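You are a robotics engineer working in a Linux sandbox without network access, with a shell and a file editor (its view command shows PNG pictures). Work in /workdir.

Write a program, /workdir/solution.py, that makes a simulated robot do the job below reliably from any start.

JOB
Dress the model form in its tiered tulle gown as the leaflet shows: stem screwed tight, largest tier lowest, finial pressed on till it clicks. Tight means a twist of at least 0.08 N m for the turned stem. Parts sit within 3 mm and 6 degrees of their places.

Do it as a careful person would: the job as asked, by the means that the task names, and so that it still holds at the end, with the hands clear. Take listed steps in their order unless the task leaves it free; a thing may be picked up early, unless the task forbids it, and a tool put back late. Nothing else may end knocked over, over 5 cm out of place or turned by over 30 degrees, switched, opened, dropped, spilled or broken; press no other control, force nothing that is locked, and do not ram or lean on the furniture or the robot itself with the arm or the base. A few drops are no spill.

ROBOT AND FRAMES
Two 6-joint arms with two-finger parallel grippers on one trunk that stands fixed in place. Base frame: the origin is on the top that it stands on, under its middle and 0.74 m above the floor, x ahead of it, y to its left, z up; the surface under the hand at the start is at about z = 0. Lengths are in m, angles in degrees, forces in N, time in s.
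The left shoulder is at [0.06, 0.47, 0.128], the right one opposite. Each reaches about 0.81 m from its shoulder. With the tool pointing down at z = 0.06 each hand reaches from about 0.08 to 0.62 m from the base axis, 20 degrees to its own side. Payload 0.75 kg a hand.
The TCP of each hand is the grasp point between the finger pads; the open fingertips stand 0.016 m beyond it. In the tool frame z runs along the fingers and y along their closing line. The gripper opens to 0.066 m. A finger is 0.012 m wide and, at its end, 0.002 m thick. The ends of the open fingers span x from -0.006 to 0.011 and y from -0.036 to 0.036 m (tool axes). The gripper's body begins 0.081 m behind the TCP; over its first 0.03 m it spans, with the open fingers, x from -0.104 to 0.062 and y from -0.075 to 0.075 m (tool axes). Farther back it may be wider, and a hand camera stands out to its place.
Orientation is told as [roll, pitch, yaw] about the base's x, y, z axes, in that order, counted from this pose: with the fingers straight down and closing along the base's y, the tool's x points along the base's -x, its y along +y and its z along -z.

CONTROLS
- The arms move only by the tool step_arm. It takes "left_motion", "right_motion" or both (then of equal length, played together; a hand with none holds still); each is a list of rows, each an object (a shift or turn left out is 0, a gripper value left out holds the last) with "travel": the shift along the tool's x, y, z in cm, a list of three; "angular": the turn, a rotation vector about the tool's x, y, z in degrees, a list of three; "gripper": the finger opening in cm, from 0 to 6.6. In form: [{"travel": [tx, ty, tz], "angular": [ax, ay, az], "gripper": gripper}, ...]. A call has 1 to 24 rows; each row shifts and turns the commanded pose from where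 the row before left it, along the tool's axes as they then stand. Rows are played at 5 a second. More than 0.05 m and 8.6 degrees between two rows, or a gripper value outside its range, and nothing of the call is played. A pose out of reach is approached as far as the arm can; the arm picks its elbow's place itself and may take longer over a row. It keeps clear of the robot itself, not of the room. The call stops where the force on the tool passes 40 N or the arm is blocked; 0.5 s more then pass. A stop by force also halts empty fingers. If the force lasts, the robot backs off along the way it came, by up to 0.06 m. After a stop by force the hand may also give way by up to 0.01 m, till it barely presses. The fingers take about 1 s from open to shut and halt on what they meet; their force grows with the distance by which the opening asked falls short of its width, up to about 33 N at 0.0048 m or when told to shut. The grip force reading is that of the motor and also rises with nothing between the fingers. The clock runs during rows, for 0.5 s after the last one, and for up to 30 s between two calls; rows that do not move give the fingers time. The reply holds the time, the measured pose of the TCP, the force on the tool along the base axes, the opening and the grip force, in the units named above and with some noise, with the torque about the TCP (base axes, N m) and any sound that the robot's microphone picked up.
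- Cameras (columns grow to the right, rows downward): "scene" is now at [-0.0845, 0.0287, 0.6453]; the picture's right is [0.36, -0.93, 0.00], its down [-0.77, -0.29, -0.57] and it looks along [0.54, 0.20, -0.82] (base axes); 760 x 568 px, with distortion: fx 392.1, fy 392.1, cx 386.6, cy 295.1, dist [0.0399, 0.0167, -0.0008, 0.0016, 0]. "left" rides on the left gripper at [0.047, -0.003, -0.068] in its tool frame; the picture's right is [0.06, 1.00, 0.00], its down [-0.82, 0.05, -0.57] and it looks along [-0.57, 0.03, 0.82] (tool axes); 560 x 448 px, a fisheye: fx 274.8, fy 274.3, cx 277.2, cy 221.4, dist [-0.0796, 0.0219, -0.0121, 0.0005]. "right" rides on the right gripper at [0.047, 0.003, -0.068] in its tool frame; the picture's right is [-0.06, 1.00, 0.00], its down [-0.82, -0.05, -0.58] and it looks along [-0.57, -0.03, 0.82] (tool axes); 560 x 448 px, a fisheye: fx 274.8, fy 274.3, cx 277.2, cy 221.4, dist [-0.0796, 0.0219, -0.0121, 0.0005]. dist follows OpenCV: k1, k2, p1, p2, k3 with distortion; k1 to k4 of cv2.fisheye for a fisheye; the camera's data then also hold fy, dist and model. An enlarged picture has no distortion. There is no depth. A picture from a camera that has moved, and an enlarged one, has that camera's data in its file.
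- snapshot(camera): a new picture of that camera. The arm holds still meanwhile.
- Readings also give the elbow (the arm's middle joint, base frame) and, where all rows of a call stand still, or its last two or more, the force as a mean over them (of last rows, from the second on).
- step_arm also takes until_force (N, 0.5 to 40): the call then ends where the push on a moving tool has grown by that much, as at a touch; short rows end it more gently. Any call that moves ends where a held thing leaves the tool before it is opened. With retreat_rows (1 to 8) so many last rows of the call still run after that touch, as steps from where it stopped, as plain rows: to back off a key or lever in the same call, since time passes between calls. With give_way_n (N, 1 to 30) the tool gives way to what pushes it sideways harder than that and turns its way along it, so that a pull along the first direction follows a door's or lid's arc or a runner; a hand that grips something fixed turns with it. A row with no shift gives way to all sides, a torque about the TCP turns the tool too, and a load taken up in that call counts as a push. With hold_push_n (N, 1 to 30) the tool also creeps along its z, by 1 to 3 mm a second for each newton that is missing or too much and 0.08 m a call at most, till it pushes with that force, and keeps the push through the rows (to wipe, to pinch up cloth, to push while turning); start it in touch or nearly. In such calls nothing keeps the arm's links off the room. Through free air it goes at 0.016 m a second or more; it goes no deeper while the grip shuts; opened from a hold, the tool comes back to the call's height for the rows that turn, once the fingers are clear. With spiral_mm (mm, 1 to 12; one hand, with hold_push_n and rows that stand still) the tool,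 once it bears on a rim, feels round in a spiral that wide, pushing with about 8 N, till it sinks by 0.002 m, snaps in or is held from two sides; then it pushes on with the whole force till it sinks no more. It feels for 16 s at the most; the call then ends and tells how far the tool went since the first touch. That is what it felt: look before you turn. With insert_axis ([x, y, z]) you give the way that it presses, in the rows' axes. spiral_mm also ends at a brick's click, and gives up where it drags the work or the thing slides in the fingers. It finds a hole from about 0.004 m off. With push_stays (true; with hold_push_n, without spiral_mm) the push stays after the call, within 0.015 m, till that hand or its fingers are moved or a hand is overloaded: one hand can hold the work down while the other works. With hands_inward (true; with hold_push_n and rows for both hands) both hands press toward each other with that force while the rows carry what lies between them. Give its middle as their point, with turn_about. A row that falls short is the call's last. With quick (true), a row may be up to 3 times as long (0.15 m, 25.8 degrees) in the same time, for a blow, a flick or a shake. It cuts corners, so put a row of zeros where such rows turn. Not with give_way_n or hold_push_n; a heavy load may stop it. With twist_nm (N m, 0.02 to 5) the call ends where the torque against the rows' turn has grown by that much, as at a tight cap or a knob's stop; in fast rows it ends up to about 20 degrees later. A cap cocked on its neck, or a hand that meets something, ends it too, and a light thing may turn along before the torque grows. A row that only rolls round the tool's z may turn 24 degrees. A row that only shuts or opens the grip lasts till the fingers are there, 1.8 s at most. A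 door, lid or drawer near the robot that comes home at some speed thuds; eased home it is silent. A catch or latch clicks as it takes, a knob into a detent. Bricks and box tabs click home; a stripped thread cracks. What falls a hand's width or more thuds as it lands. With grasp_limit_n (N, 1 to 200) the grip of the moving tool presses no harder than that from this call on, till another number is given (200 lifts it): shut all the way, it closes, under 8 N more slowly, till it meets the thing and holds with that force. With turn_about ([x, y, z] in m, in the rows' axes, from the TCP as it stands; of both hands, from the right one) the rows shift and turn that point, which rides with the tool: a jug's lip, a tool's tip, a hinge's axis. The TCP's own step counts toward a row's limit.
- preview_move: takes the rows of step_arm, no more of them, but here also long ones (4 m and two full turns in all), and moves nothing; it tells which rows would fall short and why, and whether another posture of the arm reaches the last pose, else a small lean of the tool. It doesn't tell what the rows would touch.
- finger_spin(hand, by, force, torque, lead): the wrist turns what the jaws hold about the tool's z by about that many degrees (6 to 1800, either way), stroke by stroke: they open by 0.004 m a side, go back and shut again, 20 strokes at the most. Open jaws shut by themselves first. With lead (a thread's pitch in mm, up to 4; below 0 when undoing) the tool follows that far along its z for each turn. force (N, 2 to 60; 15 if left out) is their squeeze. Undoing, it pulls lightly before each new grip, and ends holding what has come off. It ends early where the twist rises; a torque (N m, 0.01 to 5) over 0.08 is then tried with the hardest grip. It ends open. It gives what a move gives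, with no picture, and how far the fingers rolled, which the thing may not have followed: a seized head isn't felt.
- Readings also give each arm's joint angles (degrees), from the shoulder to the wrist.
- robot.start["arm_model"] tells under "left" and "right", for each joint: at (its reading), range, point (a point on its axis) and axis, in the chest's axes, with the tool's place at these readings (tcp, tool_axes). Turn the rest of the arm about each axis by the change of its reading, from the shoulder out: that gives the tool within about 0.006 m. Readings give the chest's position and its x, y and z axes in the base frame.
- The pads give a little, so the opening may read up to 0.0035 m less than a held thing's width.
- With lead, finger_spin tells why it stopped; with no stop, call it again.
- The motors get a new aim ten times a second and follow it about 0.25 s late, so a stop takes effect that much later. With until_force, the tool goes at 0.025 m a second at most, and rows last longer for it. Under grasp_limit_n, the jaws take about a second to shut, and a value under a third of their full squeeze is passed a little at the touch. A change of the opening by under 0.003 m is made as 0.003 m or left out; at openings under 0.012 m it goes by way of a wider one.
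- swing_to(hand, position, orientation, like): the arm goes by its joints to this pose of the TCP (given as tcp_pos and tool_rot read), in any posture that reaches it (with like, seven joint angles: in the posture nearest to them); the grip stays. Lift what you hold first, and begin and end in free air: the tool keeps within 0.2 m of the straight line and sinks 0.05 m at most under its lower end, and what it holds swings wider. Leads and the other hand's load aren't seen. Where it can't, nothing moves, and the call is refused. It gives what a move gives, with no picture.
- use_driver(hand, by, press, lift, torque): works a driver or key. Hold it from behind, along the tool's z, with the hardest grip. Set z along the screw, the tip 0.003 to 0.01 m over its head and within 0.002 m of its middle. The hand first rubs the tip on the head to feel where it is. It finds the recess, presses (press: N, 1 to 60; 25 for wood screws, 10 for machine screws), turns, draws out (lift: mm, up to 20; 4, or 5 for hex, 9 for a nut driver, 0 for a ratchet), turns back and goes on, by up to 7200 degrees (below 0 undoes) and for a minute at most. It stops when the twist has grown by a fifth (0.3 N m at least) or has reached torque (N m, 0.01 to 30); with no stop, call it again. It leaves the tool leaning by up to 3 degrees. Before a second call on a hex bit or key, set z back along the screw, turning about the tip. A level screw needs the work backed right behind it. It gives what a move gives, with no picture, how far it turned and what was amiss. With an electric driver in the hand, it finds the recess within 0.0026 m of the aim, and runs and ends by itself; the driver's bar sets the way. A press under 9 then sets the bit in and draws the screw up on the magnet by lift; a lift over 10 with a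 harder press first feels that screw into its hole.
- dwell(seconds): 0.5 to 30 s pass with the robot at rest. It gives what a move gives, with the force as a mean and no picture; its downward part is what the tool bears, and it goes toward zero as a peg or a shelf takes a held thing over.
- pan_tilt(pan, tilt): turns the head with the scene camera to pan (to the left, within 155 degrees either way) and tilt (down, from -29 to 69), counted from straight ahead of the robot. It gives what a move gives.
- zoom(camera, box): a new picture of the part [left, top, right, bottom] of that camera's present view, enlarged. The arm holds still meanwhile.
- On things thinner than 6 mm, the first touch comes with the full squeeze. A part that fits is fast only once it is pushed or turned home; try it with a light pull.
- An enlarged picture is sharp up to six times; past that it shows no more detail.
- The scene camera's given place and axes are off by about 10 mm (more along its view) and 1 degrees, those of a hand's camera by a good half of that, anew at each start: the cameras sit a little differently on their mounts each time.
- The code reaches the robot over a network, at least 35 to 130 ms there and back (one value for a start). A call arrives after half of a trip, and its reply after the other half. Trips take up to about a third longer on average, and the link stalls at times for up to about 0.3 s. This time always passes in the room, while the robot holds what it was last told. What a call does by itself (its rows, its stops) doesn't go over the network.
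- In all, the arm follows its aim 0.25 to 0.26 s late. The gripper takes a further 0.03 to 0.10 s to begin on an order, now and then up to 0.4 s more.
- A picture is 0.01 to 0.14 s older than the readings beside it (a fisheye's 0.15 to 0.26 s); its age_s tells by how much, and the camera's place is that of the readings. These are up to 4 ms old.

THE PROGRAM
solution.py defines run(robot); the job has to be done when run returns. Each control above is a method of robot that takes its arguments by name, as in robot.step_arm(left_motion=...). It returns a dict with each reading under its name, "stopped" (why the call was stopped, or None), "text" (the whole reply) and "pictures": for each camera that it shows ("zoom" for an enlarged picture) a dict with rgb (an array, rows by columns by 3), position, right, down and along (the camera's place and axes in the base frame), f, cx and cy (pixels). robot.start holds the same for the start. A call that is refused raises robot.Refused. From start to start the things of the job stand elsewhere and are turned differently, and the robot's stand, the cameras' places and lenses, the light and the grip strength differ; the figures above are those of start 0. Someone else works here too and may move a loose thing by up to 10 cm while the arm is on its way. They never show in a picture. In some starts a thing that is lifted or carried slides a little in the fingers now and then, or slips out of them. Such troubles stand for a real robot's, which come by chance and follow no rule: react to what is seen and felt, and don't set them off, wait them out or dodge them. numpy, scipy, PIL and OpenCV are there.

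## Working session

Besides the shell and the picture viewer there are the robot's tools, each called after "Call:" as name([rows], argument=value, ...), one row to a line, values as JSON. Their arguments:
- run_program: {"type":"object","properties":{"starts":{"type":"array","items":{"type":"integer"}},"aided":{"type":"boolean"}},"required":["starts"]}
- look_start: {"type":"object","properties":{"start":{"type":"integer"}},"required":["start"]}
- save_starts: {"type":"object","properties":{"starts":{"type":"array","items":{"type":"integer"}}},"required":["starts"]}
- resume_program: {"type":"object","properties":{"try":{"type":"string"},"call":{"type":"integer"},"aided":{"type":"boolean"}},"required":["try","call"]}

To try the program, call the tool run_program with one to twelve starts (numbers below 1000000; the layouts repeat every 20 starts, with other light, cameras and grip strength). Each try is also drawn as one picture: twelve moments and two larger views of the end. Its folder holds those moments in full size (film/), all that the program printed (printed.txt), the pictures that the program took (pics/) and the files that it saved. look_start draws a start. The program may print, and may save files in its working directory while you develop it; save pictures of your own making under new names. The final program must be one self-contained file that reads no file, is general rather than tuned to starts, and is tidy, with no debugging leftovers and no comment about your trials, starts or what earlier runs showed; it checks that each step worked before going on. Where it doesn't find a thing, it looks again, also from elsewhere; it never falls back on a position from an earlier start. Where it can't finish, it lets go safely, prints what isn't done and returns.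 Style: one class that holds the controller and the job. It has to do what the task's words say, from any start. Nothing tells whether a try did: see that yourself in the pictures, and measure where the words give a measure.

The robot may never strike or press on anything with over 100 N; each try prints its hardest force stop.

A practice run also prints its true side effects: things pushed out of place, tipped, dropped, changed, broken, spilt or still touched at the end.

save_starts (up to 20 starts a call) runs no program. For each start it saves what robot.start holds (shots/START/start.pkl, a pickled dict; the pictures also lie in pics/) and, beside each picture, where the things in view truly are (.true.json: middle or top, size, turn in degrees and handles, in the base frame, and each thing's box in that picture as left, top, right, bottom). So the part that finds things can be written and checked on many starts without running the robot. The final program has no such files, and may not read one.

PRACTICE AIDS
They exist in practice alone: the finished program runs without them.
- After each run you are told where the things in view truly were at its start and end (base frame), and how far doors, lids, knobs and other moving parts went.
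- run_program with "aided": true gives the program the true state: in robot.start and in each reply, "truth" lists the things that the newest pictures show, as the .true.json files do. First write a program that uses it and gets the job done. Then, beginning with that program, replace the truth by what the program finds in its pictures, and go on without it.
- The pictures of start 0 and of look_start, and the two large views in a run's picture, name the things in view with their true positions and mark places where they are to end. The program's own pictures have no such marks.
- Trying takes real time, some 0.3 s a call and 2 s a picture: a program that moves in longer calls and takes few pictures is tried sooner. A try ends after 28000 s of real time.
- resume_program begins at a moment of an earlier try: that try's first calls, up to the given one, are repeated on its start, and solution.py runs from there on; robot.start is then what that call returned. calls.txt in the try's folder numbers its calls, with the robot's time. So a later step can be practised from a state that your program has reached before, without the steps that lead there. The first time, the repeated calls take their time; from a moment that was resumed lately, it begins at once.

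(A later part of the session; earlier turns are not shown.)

Call:
run_program(starts=[312,313,314,315,316,317,318,319])

```text
start 312: the program ran to its end; ended at 1059 s after 879 calls; force stops 0; side effects: none; picture: runs/068_start312/film.png
truly, at the start (base frame, m): model form foot middle [0.314, 0.013, 0.017], turned 34.0 degrees; hoop cage middle [0.149, -0.014, 0.038], turned 173.0 degrees; largest tulle tier middle [0.41, 0.488, 0.056], turned 64.0 degrees; large tulle tier middle [0.435, 0.239, 0.046], turned 89.0 degrees; medium tulle tier middle [0.392, -0.151, 0.04], turned 80.0 degrees; small tulle tier middle [0.459, 0.083, 0.033], turned 91.0 degrees; satin sash middle [0.156, 0.364, 0.014], turned -145.0 degrees; model bodice middle [0.247, 0.559, 0.014], turned 130.0 degrees; neck ruff middle [0.142, 0.215, 0.006], turned -145.0 degrees; pearl choker middle [0.161, 0.113, 0.004], turned -55.0 degrees; turned stem middle [0.227, 0.216, 0.014], turned 144.0 degrees; neck finial middle [0.321, 0.157, 0.01], turned -98.0 degrees; feed block middle [0.445, -0.5, 0.027], turned -90.0 degrees; rubber buffer middle [0.295, -0.418, 0.007], turned -90.0 degrees; thumb nut middle [0.445, -0.595, 0.008], turned 90.0 degrees; fluter yoke middle [0.39, -0.325, 0.014], turned -90.0 degrees
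truly, at the end (base frame, m): model form foot middle [0.314, 0.013, 0.017], turned 34.0 degrees; hoop cage middle [0.314, 0.012, 0.058], turned -158.0 degrees; largest tulle tier middle [0.313, 0.012, 0.062], turned -5.0 degrees; large tulle tier middle [0.314, 0.013, 0.094], turned 49.0 degrees; medium tulle tier middle [0.314, 0.013, 0.123], turned 95.0 degrees; small tulle tier middle [0.314, 0.012, 0.152], turned 119.0 degrees; satin sash middle [0.314, 0.012, 0.186], turned -43.0 degrees; model bodice middle [0.315, 0.013, 0.228], turned 129.0 degrees; neck ruff middle [0.314, 0.012, 0.246], turned 85.0 degrees; pearl choker middle [0.313, 0.013, 0.255], turned 69.0 degrees; turned stem middle [0.314, 0.013, 0.046], turned 168.0 degrees; neck finial middle [0.314, 0.012, 0.273], turned 161.0 degrees; rubber buffer middle [0.295, -0.418, 0.007], turned -90.0 degrees; feed block middle [0.445, -0.5, 0.027], turned -90.0 degrees; half bearing middle [0.22, -0.418, 0.008], turned -90.0 degrees; rubber buffer middle [0.295, -0.362, 0.007], turned -90.0 degrees
Setback: forced drop of medium
Setback: forced drop of small
Setback: forced drop of sash
Setback: the left arm does not reach
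The form is dressed.

start 313: the program ran to its end; ended at 2376 s after 1892 calls; force stops 0; side effects: none; picture: runs/068_start313/film.png
truly, at the start (base frame, m): model form foot middle [0.304, 0.102, 0.017], turned -88.0 degrees; hoop cage middle [0.274, -0.087, 0.038], turned 13.0 degrees; largest tulle tier middle [0.405, 0.482, 0.056], turned 25.0 degrees; large tulle tier middle [0.408, 0.273, 0.046], turned 97.0 degrees; medium tulle tier middle [0.475, -0.148, 0.04], turned -145.0 degrees; small tulle tier middle [0.457, 0.044, 0.033], turned 95.0 degrees; satin sash middle [0.123, 0.279, 0.014], turned 22.0 degrees; model bodice middle [0.192, 0.371, 0.04], turned 173.0 degrees; neck ruff middle [0.197, 0.518, 0.006], turned 173.0 degrees; pearl choker middle [0.252, 0.207, 0.004], turned 36.0 degrees; turned stem middle [0.114, 0.192, 0.014], turned 127.0 degrees; neck finial middle [0.264, 0.353, 0.01], turned 8.0 degrees; feed block middle [0.445, -0.5, 0.027], turned -90.0 degrees; rubber buffer middle [0.295, -0.418, 0.007], turned -90.0 degrees; thumb nut middle [0.445, -0.595, 0.008], turned 90.0 degrees; fluter yoke middle [0.39, -0.325, 0.014], turned -90.0 degrees
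truly, at the end (base frame, m): model form foot middle [0.304, 0.101, 0.017], turned -88.0 degrees; hoop cage middle [0.304, 0.101, 0.058], turned -19.0 degrees; largest tulle tier middle [0.304, 0.101, 0.062], turned 53.0 degrees; large tulle tier middle [0.303, 0.101, 0.094], turned 87.0 degrees; medium tulle tier middle [0.48, -0.046, 0.03], turned 149.0 degrees; small tulle tier middle [0.457, 0.044, 0.033], turned 95.0 degrees; satin sash middle [0.123, 0.279, 0.014], turned 22.0 degrees; model bodice middle [0.192, 0.371, 0.04], turned 173.0 degrees; neck ruff middle [0.197, 0.518, 0.006], turned 173.0 degrees; pearl choker middle [0.252, 0.207, 0.004], turned 36.0 degrees; turned stem middle [0.304, 0.101, 0.046], turned -51.0 degrees; neck finial middle [0.264, 0.353, 0.01], turned 8.0 degrees; rubber buffer middle [0.295, -0.418, 0.007], turned -90.0 degrees; feed block middle [0.445, -0.5, 0.027], turned -90.0 degrees; half bearing middle [0.22, -0.418, 0.008], turned -90.0 degrees; rubber buffer middle [0.295, -0.362, 0.007], turned -90.0 degrees
Setback: forced drop of cage
Setback: forced drop of largest
Setback: forced drop of medium
Setback: the medium tier is nowhere to be seen
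Setback: the medium tier is nowhere to be seen
Setback: the medium tier is nowhere to be seen
Setback: the medium tier is not where it was
Setback: the medium tier is nowhere to be seen
Setback: the medium tier is nowhere to be seen
Setback: the medium tier is nowhere to be seen
Setback: the medium tier is nowhere to be seen
Setback: the medium tier is nowhere to be seen
Setback: the medium tier is nowhere to be seen
Setback: the medium tier is nowhere to be seen
Not done: medium tier, small tier, satin sash, bodice, neck ruff, pearl choker, finial

start 314: the program ran to its end; ended at 931 s after 977 calls; force stops 0; side effects: none; picture: runs/068_start314/film.png
truly, at the start (base frame, m): model form foot middle [0.338, 0.088, 0.017], turned -85.0 degrees; hoop cage middle [0.186, -0.087, 0.038], turned 155.0 degrees; largest tulle tier middle [0.416, 0.479, 0.056], turned 87.0 degrees; large tulle tier middle [0.417, 0.267, 0.046], turned 164.0 degrees; medium tulle tier middle [0.412, -0.088, 0.04], turned 30.0 degrees; small tulle tier middle [0.465, 0.08, 0.033], turned 90.0 degrees; satin sash middle [0.15, 0.241, 0.014], turned 4.0 degrees; model bodice middle [0.072, 0.225, 0.04], turned 20.0 degrees; neck ruff middle [0.021, 0.321, 0.006], turned -108.0 degrees; pearl choker middle [0.137, 0.045, 0.004], turned 9.0 degrees; turned stem middle [0.226, 0.201, 0.014], turned 107.0 degrees; neck finial middle [0.281, 0.302, 0.01], turned -177.0 degrees; double bearing middle [0.295, -0.25, 0.015], turned -90.0 degrees; half bearing middle [0.22, -0.25, 0.008], turned -90.0 degrees; double bearing middle [0.295, -0.306, 0.015], turned -90.0 degrees; half bearing middle [0.22, -0.306, 0.008], turned -90.0 degrees
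truly, at the end (base frame, m): model form foot middle [0.339, 0.086, 0.017], turned -86.0 degrees; hoop cage middle [0.339, 0.086, 0.058], turned 166.0 degrees; largest tulle tier middle [0.339, 0.086, 0.062], turned 8.0 degrees; large tulle tier middle [0.339, 0.086, 0.094], turned 119.0 degrees; medium tulle tier middle [0.339, 0.086, 0.123], turned 52.0 degrees; small tulle tier middle [0.339, 0.086, 0.152], turned 98.0 degrees; satin sash middle [0.339, 0.087, 0.186], turned 11.0 degrees; model bodice middle [0.341, 0.086, 0.228], turned 94.0 degrees; neck ruff middle [0.34, 0.086, 0.246], turned 136.0 degrees; pearl choker middle [0.339, 0.086, 0.255], turned 74.0 degrees; turned stem middle [0.339, 0.086, 0.046], turned -109.0 degrees; neck finial middle [0.34, 0.086, 0.273], turned 128.0 degrees; rubber buffer middle [0.295, -0.418, 0.007], turned -90.0 degrees; feed block middle [0.445, -0.5, 0.027], turned -90.0 degrees; half bearing middle [0.22, -0.418, 0.008], turned -90.0 degrees; rubber buffer middle [0.295, -0.362, 0.007], turned -90.0 degrees
Setback: forced drop of small
Setback: forced drop of large
Setback: forced drop of sash
The form is dressed.

start 315: the program ran to its end; ended at 886 s after 723 calls; force stops 0; side effects: none; picture: runs/068_start315/film.png
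truly, at the start (base frame, m): model form foot middle [0.3, 0.08, 0.017], turned -99.0 degrees; hoop cage middle [0.207, -0.093, 0.038], turned -43.0 degrees; largest tulle tier middle [0.407, 0.452, 0.056], turned 94.0 degrees; large tulle tier middle [0.442, 0.234, 0.046], turned 90.0 degrees; medium tulle tier middle [0.433, -0.08, 0.04], turned 94.0 degrees; small tulle tier middle [0.442, 0.079, 0.033], turned -80.0 degrees; satin sash middle [0.299, 0.267, 0.014], turned -165.0 degrees; model bodice middle [0.203, 0.337, 0.04], turned 162.0 degrees; neck ruff middle [0.244, 0.428, 0.006], turned -54.0 degrees; pearl choker middle [0.317, 0.182, 0.004], turned -37.0 degrees; turned stem middle [0.191, 0.179, 0.014], turned -94.0 degrees; neck finial middle [0.243, 0.213, 0.01], turned 74.0 degrees; feed block middle [0.445, -0.5, 0.027], turned -90.0 degrees; rubber buffer middle [0.295, -0.418, 0.007], turned -90.0 degrees; thumb nut middle [0.445, -0.595, 0.008], turned 90.0 degrees; fluter yoke middle [0.39, -0.325, 0.014], turned -90.0 degrees
truly, at the end (base frame, m): model form foot middle [0.3, 0.08, 0.017], turned -99.0 degrees; largest tulle tier middle [0.3, 0.079, 0.062], turned 34.0 degrees; large tulle tier middle [0.3, 0.079, 0.094], turned 60.0 degrees; medium tulle tier middle [0.3, 0.079, 0.123], turned 85.0 degrees; small tulle tier middle [0.3, 0.079, 0.152], turned -110.0 degrees; satin sash middle [0.3, 0.079, 0.186], turned -135.0 degrees; model bodice middle [0.3, 0.08, 0.228], turned 163.0 degrees; neck ruff middle [0.3, 0.079, 0.246], turned -92.0 degrees; pearl choker middle [0.3, 0.08, 0.255], turned 104.0 degrees; turned stem middle [0.3, 0.08, 0.046], turned -133.0 degrees; neck finial middle [0.3, 0.079, 0.273], turned 103.0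 degrees; rubber buffer middle [0.295, -0.418, 0.007], turned -90.0 degrees; half bearing middle [0.22, -0.418, 0.008], turned -90.0 degrees; feed block middle [0.445, -0.5, 0.027], turned -90.0 degrees; rubber buffer middle [0.295, -0.362, 0.007], turned -90.0 degrees; half bearing middle [0.22, -0.362, 0.008], turned -90.0 degrees
Setback: forced drop of cage
Setback: forced drop of medium
Setback: forced drop of sash
The form is dressed.

start 316: the program ran to its end; ended at 980 s after 1005 calls; force stops 0; side effects: none; picture: runs/068_start316/film.png
truly, at the start (base frame, m): model form foot middle [0.322, 0.076, 0.017], turned -10.0 degrees; hoop cage middle [0.155, -0.143, 0.038], turned 87.0 degrees; largest tulle tier middle [0.43, 0.44, 0.056], turned 90.0 degrees; large tulle tier middle [0.436, 0.239, 0.046], turned 91.0 degrees; medium tulle tier middle [0.451, -0.133, 0.04], turned 93.0 degrees; small tulle tier middle [0.46, 0.078, 0.033], turned 86.0 degrees; satin sash middle [0.269, 0.368, 0.014], turned -161.0 degrees; model bodice middle [0.249, 0.217, 0.04], turned -3.0 degrees; neck ruff middle [0.248, 0.467, 0.006], turned -86.0 degrees; pearl choker middle [0.224, 0.023, 0.004], turned 61.0 degrees; turned stem middle [0.158, 0.365, 0.014], turned -60.0 degrees; neck finial middle [0.312, 0.42, 0.01], turned -174.0 degrees; feed block middle [0.445, -0.5, 0.027], turned -90.0 degrees; rubber buffer middle [0.295, -0.418, 0.007], turned -90.0 degrees; thumb nut middle [0.445, -0.595, 0.008], turned 90.0 degrees; fluter yoke middle [0.39, -0.325, 0.014], turned -90.0 degrees
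truly, at the end (base frame, m): model form foot middle [0.321, 0.077, 0.017], turned -11.0 degrees; hoop cage middle [0.322, 0.076, 0.058], turned 96.0 degrees; largest tulle tier middle [0.322, 0.076, 0.062], turned 1.0 degrees; large tulle tier middle [0.322, 0.076, 0.094], turned 61.0 degrees; medium tulle tier middle [0.321, 0.076, 0.123], turned 102.0 degrees; small tulle tier middle [0.321, 0.076, 0.152], turned 76.0 degrees; satin sash middle [0.321, 0.076, 0.186], turned 89.0 degrees; model bodice middle [0.32, 0.076, 0.228], turned -66.0 degrees; neck ruff middle [0.321, 0.076, 0.246], turned -57.0 degrees; pearl choker middle [0.321, 0.076, 0.255], turned 7.0 degrees; turned stem middle [0.321, 0.077, 0.046], turned -30.0 degrees; neck finial middle [0.321, 0.076, 0.273], turned 123.0 degrees; rubber buffer middle [0.295, -0.418, 0.007], turned -90.0 degrees; feed block middle [0.445, -0.5, 0.027], turned -90.0 degrees; half bearing middle [0.22, -0.418, 0.008], turned -90.0 degrees; rubber buffer middle [0.295, -0.362, 0.007], turned -90.0 degrees
Setback: forced drop of cage
Setback: forced drop of medium
Setback: forced drop of bodice
Setback: the neck ruff is not in the fingers
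The form is dressed.

start 317: the program ran to its end; ended at 2692 s after 1890 calls; force stops 0; side effects: none; picture: runs/068_start317/film.png
truly, at the start (base frame, m): model form foot middle [0.284, 0.057, 0.017], turned -88.0 degrees; hoop cage middle [0.219, -0.125, 0.038], turned -52.0 degrees; largest tulle tier middle [0.363, 0.459, 0.056], turned -121.0 degrees; large tulle tier middle [0.431, 0.25, 0.046], turned 90.0 degrees; medium tulle tier middle [0.401, -0.136, 0.04], turned -111.0 degrees; small tulle tier middle [0.423, 0.056, 0.033], turned -11.0 degrees; satin sash middle [0.126, 0.007, 0.014], turned -14.0 degrees; model bodice middle [0.077, 0.186, 0.04], turned -71.0 degrees; neck ruff middle [0.309, 0.25, 0.006], turned -175.0 degrees; pearl choker middle [0.292, 0.143, 0.004], turned 171.0 degrees; turned stem middle [0.214, 0.256, 0.014], turned 154.0 degrees; neck finial middle [0.201, 0.491, 0.01], turned -109.0 degrees; double bearing middle [0.295, -0.25, 0.015], turned -90.0 degrees; half bearing middle [0.22, -0.25, 0.008], turned -90.0 degrees; double bearing middle [0.295, -0.306, 0.015], turned -90.0 degrees; half bearing middle [0.22, -0.306, 0.008], turned -90.0 degrees
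truly, at the end (base frame, m): model form foot middle [0.284, 0.056, 0.017], turned -88.0 degrees; hoop cage middle [0.284, 0.056, 0.058], turned -52.0 degrees; largest tulle tier middle [0.284, 0.056, 0.062], turned 180.0 degrees; large tulle tier middle [0.283, 0.056, 0.094], turned 60.0 degrees; medium tulle tier middle [0.284, 0.056, 0.123], turned -100.0 degrees; small tulle tier middle [0.469, 0.022, 0.025], turned -118.0 degrees; satin sash middle [0.129, 0.005, 0.014], turned -15.0 degrees; model bodice middle [0.077, 0.186, 0.04], turned -71.0 degrees; neck ruff middle [0.309, 0.25, 0.006], turned -175.0 degrees; pearl choker middle [0.26, 0.341, 0.004], turned -143.0 degrees; turned stem middle [0.284, 0.056, 0.046], turned 177.0 degrees; neck finial middle [0.201, 0.491, 0.01], turned -109.0 degrees; rubber buffer middle [0.295, -0.418, 0.007], turned -90.0 degrees; half bearing middle [0.22, -0.418, 0.008], turned -90.0 degrees; feed block middle [0.445, -0.5, 0.027], turned -90.0 degrees; rubber buffer middle [0.295, -0.362, 0.007], turned -90.0 degrees
Setback: forced drop of cage
Setback: the right arm stopped: out of reach
Setback: the left arm stopped: stopped in row 7 (left hand): the held thing left the tool; the commanded pose is now the measured one
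Setback: forced drop of small
Setback: the small tier is nowhere to be seen
Setback: the small tier is nowhere to be seen
Setback: the small tier is nowhere to be seen
Setback: the small tier is nowhere to be seen
Setback: the small tier is nowhere to be seen
Setback: the small tier is nowhere to be seen
Setback: the small tier is nowhere to be seen
Setback: the small tier is nowhere to be seen
Setback: the small tier is nowhere to be seen
Setback: the small tier is nowhere to be seen
Setback: the small tier is nowhere to be seen
Not done: small tier, satin sash, bodice, neck ruff, pearl choker, finial

start 318: the program ran to its end; ended at 899 s after 765 calls; force stops 0; side effects: none; picture: runs/068_start318/film.png
truly, at the start (base frame, m): model form foot middle [0.282, 0.074, 0.017], turned -93.0 degrees; hoop cage middle [0.207, -0.124, 0.038], turned -60.0 degrees; largest tulle tier middle [0.425, 0.442, 0.056], turned 86.0 degrees; large tulle tier middle [0.44, 0.255, 0.046], turned 90.0 degrees; medium tulle tier middle [0.381, -0.15, 0.04], turned -170.0 degrees; small tulle tier middle [0.442, 0.089, 0.033], turned 158.0 degrees; satin sash middle [0.221, 0.341, 0.014], turned 159.0 degrees; model bodice middle [0.162, 0.074, 0.04], turned -48.0 degrees; neck ruff middle [0.175, 0.189, 0.006], turned -117.0 degrees; pearl choker middle [0.317, 0.233, 0.004], turned -66.0 degrees; turned stem middle [0.281, 0.336, 0.014], turned -170.0 degrees; neck finial middle [0.081, 0.172, 0.01], turned 25.0 degrees; double bearing middle [0.295, -0.25, 0.015], turned -90.0 degrees; half bearing middle [0.22, -0.25, 0.008], turned -90.0 degrees; chalk cartridge middle [0.395, 0.635, 0.022], turned 90.0 degrees; gown leaflet middle [0.629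, 0.195, 0.133], turned -90.0 degrees
truly, at the end (base frame, m): model form foot middle [0.283, 0.073, 0.017], turned -93.0 degrees; largest tulle tier middle [0.283, 0.073, 0.062], turned 27.0 degrees; large tulle tier middle [0.282, 0.073, 0.094], turned 60.0 degrees; medium tulle tier middle [0.282, 0.074, 0.123], turned -142.0 degrees; small tulle tier middle [0.282, 0.073, 0.152], turned 99.0 degrees; satin sash middle [0.283, 0.073, 0.186], turned 141.0 degrees; model bodice middle [0.282, 0.072, 0.228], turned -39.0 degrees; neck ruff middle [0.283, 0.073, 0.246], turned -173.0 degrees; pearl choker middle [0.283, 0.073, 0.255], turned -32.0 degrees; turned stem middle [0.283, 0.073, 0.046], turned 129.0 degrees; neck finial middle [0.283, 0.073, 0.273], turned 150.0 degrees; rubber buffer middle [0.295, -0.418, 0.007], turned -90.0 degrees; feed block middle [0.445, -0.5, 0.027], turned -90.0 degrees; half bearing middle [0.22, -0.418, 0.008], turned -90.0 degrees; rubber buffer middle [0.295, -0.362, 0.007], turned -90.0 degrees; half bearing middle [0.22, -0.362, 0.008], turned -90.0 degrees
Setback: forced drop of small
Setback: forced drop of ruff
Setback: the left arm stopped: stopped in row 14 (left hand): the held thing left the tool; the commanded pose is now the measured one
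Setback: the left arm stopped: stopped in row 7 (left hand): the held thing left the tool; the commanded pose is now the measured one
The form is dressed.

start 319: the program ran to its end; ended at 1015 s after 1347 calls; force stops 0; side effects: none; picture: runs/068_start319/film.png
truly, at the start (base frame, m): model form foot middle [0.32, 0.072, 0.017], turned 95.0 degrees; hoop cage middle [0.226, -0.102, 0.038], turned -106.0 degrees; largest tulle tier middle [0.494, 0.462, 0.056], turned -72.0 degrees; large tulle tier middle [0.42, 0.247, 0.046], turned 89.0 degrees; medium tulle tier middle [0.422, -0.115, 0.04], turned -114.0 degrees; small tulle tier middle [0.448, 0.059, 0.033], turned 90.0 degrees; satin sash middle [0.285, 0.257, 0.014], turned -51.0 degrees; model bodice middle [0.181, 0.547, 0.04], turned -129.0 degrees; neck ruff middle [0.181, 0.302, 0.006], turned 100.0 degrees; pearl choker middle [0.197, 0.015, 0.004], turned -152.0 degrees; turned stem middle [0.296, 0.175, 0.014], turned 68.0 degrees; neck finial middle [0.139, 0.123, 0.01], turned 129.0 degrees; feed block middle [0.445, -0.5, 0.027], turned -90.0 degrees; rubber buffer middle [0.295, -0.418, 0.007], turned -90.0 degrees; thumb nut middle [0.445, -0.595, 0.008], turned 90.0 degrees; fluter yoke middle [0.39, -0.325, 0.014], turned -90.0 degrees
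truly, at the end (base frame, m): model form foot middle [0.321, 0.071, 0.017], turned 95.0 degrees; hoop cage middle [0.321, 0.07, 0.058], turned -107.0 degrees; largest tulle tier middle [0.321, 0.07, 0.062], turned -168.0 degrees; large tulle tier middle [0.321, 0.071, 0.094], turned 50.0 degrees; medium tulle tier middle [0.322, 0.071, 0.123], turned -94.0 degrees; small tulle tier middle [0.322, 0.071, 0.152], turned 41.0 degrees; satin sash middle [0.322, 0.071, 0.186], turned -140.0 degrees; model bodice middle [0.323, 0.071, 0.228], turned 111.0 degrees; neck ruff middle [0.322, 0.071, 0.246], turned 58.0 degrees; pearl choker middle [0.195, 0.073, 0.004], turned 148.0 degrees; turned stem middle [0.321, 0.071, 0.046], turned 127.0 degrees; neck finial middle [0.322, 0.071, 0.273], turned 134.0 degrees; rubber buffer middle [0.295, -0.418, 0.007], turned -90.0 degrees; feed block middle [0.445, -0.5, 0.027], turned -90.0 degrees; half bearing middle [0.22, -0.418, 0.008], turned -90.0 degrees; rubber buffer middle [0.295, -0.362, 0.007], turned -90.0 degrees
Setback: forced drop of stem
Setback: forced drop of largest
Setback: forced drop of choker
The form is dressed.
```

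```bash
cd /workdir; cp dev/final_v2.py solution.py
```

```text
(no output)
```

```bash
cd /workdir; ls runs/068_start319; grep -n "FORCED" runs/068_start319/dev.log; tail -n 60 runs/068_start319/dev.log | cut -c1-220
```

```text
calls.txt
dev.log
film
film.png
fits
moves.txt
pics
printed.txt
solution.py
states
76:[319 t=151] FORCED stem row 9 tcp [254.3 352.4 100.2] form [324.1  75.9  46. ]
144:[786 t=505] FORCED largest row 10 tcp [413.4 177.3 235.6] form [324.9  74.2 104. ]
245:[1137 t=870] FORCED choker row 11 tcp [183.8 104.7 441.2] form [325.4  74.  255.3]
[1060 t=758] MOVE bodice left from [182. 549.  66.] FORM [326.  75. 254.] lean 10.0 10.0  
[1062 t=770]   fit left bodice r15 pw 0.46 at [183.7 549.6  63.4] mv [ 1.5  0.3 -2.6] tilt 0.7 dt 0.7
[1067 t=775]   fit left bodice r8 pw 0.46 at [181.6 548.2  86.1] mv [-0.1  0.5 -0. ] tilt 1.9 dt 1.2
[1067 t=775] picked load [-0.2 -0.  14.8] F [ 0.77  1.56 -3.28] w 13.4 ff 24.1
[1069 t=780]   fit left bodice r8 pw 0.50 at [323.2  73.7 294.8] mv [ 0.1  0.6 -0.5] tilt 0.4 dt 0.4
[1070 t=780]   fit left sash r6 pw 0.35 at [325.7  74.3 185. ] mv [-0.2 -0.3 -1. ] tilt 0.8 dt 0.8
[1082 t=796] LOWER bodice left -1.5 0.6,-0.4,27.4:3.2 0.2,-0.2,19.8:2.9 0.0,1.0,16.4:3.1 0.8,-0.1,15.2:3.0 0.3,-0.2,11.5:3.1 0.0,-0.2,10.0:2.6 -0.5,-0.3,8.7:1.3 -0.8,0.1,5.3:2.3 -0.3,0.1,-1.0:2.9 -0.2,-0.1,-1.2:3.1 -1.0,
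[1085 t=799]   fit left bodice r10 pw 0.42 at [325.4  73.6 253.2] mv [-0.5 -0.9 -0.8] tilt 0.4 dt 0.4
[1085 t=799] DONE bodice [325.4  74.1 254. ] None
[1086 t=801] CHECKPOINT ruff
[1088 t=805]   fit scene bodice r8 pw 0.53 at [322.1  73.2 257. ] mv [-3.3 -0.9  3. ] tilt 1.5 dt 1.5
[1092 t=805] MOVE ruff left from [183. 304.   7.] FORM [325.  74. 248.] lean 10.0 10.0  
[1094 t=809]   fit left ruff r15 pw 0.48 at [183.1 305.    7.8] mv [0.1 0.6 0.8] tilt 2.3 dt 2.3
[1099 t=815]    settle 0.8 z 7.3 2.0,0.5,-1.4:2 -0.9,0.4,-1.6:-2 -0.7,0.4,-0.7:-2 0.2,0.4,-0.2:-2
[1102 t=818]   fit left ruff r8 pw 0.55 at [184.  304.8  29.3] mv [ 1.4  0.5 -0.5] tilt 0.6 dt 0.7
[1102 t=818] picked load [-0.5  0.9 15.5] F [ 0.47 -0.28 -3.33] w 23.3 ff 24.0
[1104 t=823]   fit left ruff r8 pw 0.54 at [322.9  74.6 299.7] mv [-0.7  0.1 -0.1] tilt 0.9 dt 0.8
[1105 t=823]   fit left bodice r6 pw 0.15 at [323.7  73.5 254.7] mv [-1.5 -0.4  0.8] tilt 2.3 dt 2.3
[1120 t=841] LOWER ruff left -1.4 -0.2,0.9,38.4:4.1 0.2,0.0,28.7:3.8 0.2,0.3,24.1:3.5 -0.2,-0.1,20.5:3.5 -0.2,0.2,17.8:3.5 0.6,-0.1,15.6:0.6 -0.0,0.6,13.1:3.4 0.3,0.1,7.3:2.1 -0.1,0.3,0.9:2.8 -0.4,1.2,-1.3:3.2 0.0,1.8,-1
[1123 t=845]   fit left ruff r10 pw 0.46 at [325.6  74.5 248.1] mv [0.4 0.6 0.4] tilt 1.1 dt 1.1
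[1123 t=845] DONE ruff [325.5  74.4 247.9] None
[1124 t=846] CHECKPOINT choker
[1126 t=850]   fit scene ruff r8 pw 0.54 at [320.3  72.8 252.3] mv [-5.2 -1.6  4.4] tilt 1.2 dt 1.2
[1128 t=850] MOVE choker left from [201.  17.   4.] FORM [325.  74. 255.] lean -10.0 -10.0  
[1131 t=862]   fit left choker r15 pw 0.51 at [201.   17.7   2.4] mv [-0.3  0.3 -1.6] tilt 0.5 dt 0.5
[1136 t=867]   fit left choker r8 pw 0.51 at [200.7  17.2  29.8] mv [ 0.1  0.  -0.1] tilt 0.6 dt 0.6
[1136 t=867] picked load [-0.1 -0.3 14.4] F [ 0.07  0.43 -1.99] w 23.5 ff 24.3
   [1137] step_arm NOTE heard: thud
[1137 t=870] FORCED choker row 11 tcp [183.8 104.7 441.2] form [325.4  74.  255.3]
[1138 t=872] PRINT Setback: forced drop of choker
[1144 t=883] CHECKPOINT choker
[1146 t=887]   fit left choker r20 pw 0.37 at [325.   74.2 255.7] mv [-0.4  0.2  0.4] tilt 0.6 dt 0.6
[1148 t=889]   fit left choker r20 pw 0.40 at [325.5  73.8 254.5] mv [ 0.  -0.2 -0.8] tilt 1.8 dt 1.8
[1150 t=893] DONE choker [325.1  74.  255.2] None
[1151 t=894] CHECKPOINT finial
[1152 t=894]   fit scene choker r8 pw 0.40 at [326.7  73.9 254. ] mv [ 1.5 -0.1 -1.2] tilt 1.7 dt 1.7
[1154 t=898]   fit left choker r20 pw 0.45 at [324.5  75.8 257.5] mv [-0.6  1.8  2.2] tilt 3.1 dt 3.1
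[1156 t=901]   fit left choker r20 pw 0.39 at [325.4  74.  255.2] mv [ 0.3 -0.  -0.1] tilt 2.0 dt 2.0
[1280 t=904] MOVE finial left from [143. 126.  10.] to [290. 315.  10.] lean 11.0 10.0  
[1282 t=924]   fit left finial r15 pw 0.56 at [143.7 125.5   9.2] mv [ 0.4 -0.2 -0.8] tilt 89.9 dt 0.7
[1289 t=932]   fit left finial r8 pw 0.56 at [144.3 129.   32.4] mv [1.4 1.5 0.5] tilt 89.2 dt 0.4
[1289 t=932] picked load [-0.7  0.8 14.9] F [-0.1  -0.19 -2.7 ] w 18.5 ff 23.9
[1292 t=939]   fit left finial r8 pw 0.56 at [292.3 315.8  44.2] mv [ 0.6  0.  -0.3] tilt 89.8 dt 0.4
[1297 t=945]   fit left finial r15 pw 0.53 at [290.6 313.7   9.2] mv [ 0.1 -0.2 -0.5] tilt 89.7 dt 0.3
[1297 t=945] MOVE finial left from [291. 314.   9.] FORM [325.  74. 273.] lean -38.0 52.0  
[1300 t=952]   fit left finial r15 pw 0.50 at [290.4 313.8   8.5] mv [-0.2  0.1 -0.7] tilt 90.0 dt 0.3
[1307 t=960]   fit left finial r8 pw 0.51 at [290.3 314.8  33.6] mv [ 0.4 -0.4  1. ] tilt 89.7 dt 0.2
[1307 t=960] picked load [ 1.3  0.2 14.5] F [ 0.17  0.23 -3.08] w 18.5 ff 23.4
[1310 t=967]   fit left finial r8 pw 0.54 at [325.8  74.8 307.5] mv [-0.2  0.1  0.1] tilt 0.7 dt 0.3
[1311 t=967]   fit left choker r6 pw 0.30 at [325.7  73.6 255.6] mv [ 0.4 -0.4  0.4] tilt 1.3 dt 1.3
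[1322 t=981] LOWER finial left 1.2 -0.9,1.0,22.0:1.4 -0.1,0.6,15.7:1.9 -0.0,-1.3,11.0:1.3 0.4,-0.5,10.5:0.8 -0.5,0.2,7.2:2.3 -0.1,0.2,5.5:1.7 0.8,1.4,3.4:1.7 0.5,-0.5,1.3:4.3 0.1,0.2,1.1:5.5 -1.1,-0.2,1.2:6.2 -0.8,-0.1,1
[1325 t=984]   fit left finial r10 pw 0.62 at [325.2  74.4 275. ] mv [-0.   0.4  2. ] tilt 0.9 dt 0.9
[1326 t=986] CHECKPOINT press
[1328 t=988]   fit left finial r15 pw 0.63 at [325.8  74.5 275.4] mv [0.6 0.1 0.4] tilt 1.0 dt 0.6
   [1340] step_arm NOTE heard: snap
[1344 t=1007]   fit left finial r10 pw 0.66 at [325.7  74.5 274.1] mv [0.4 0.5 1.1] tilt 1.0 dt 1.0
[1344 t=1007] PRESS 293.3:3:w13.3 293.2:3:w13.3 293.1:3:w13.3 293.1:5:w13.3 293.1:7:w13.3 292.9:7:w13.3 292.9:9:w13.3 292.7:11:w13.3 291.6:14:w13.3 291.8:6:w13.3
[1344 t=1007] DONE finial [325.8  74.2 273.3] None
[1347 t=1015] PRINT The form is dressed.
[1347 t=1015] END cpu 47
```

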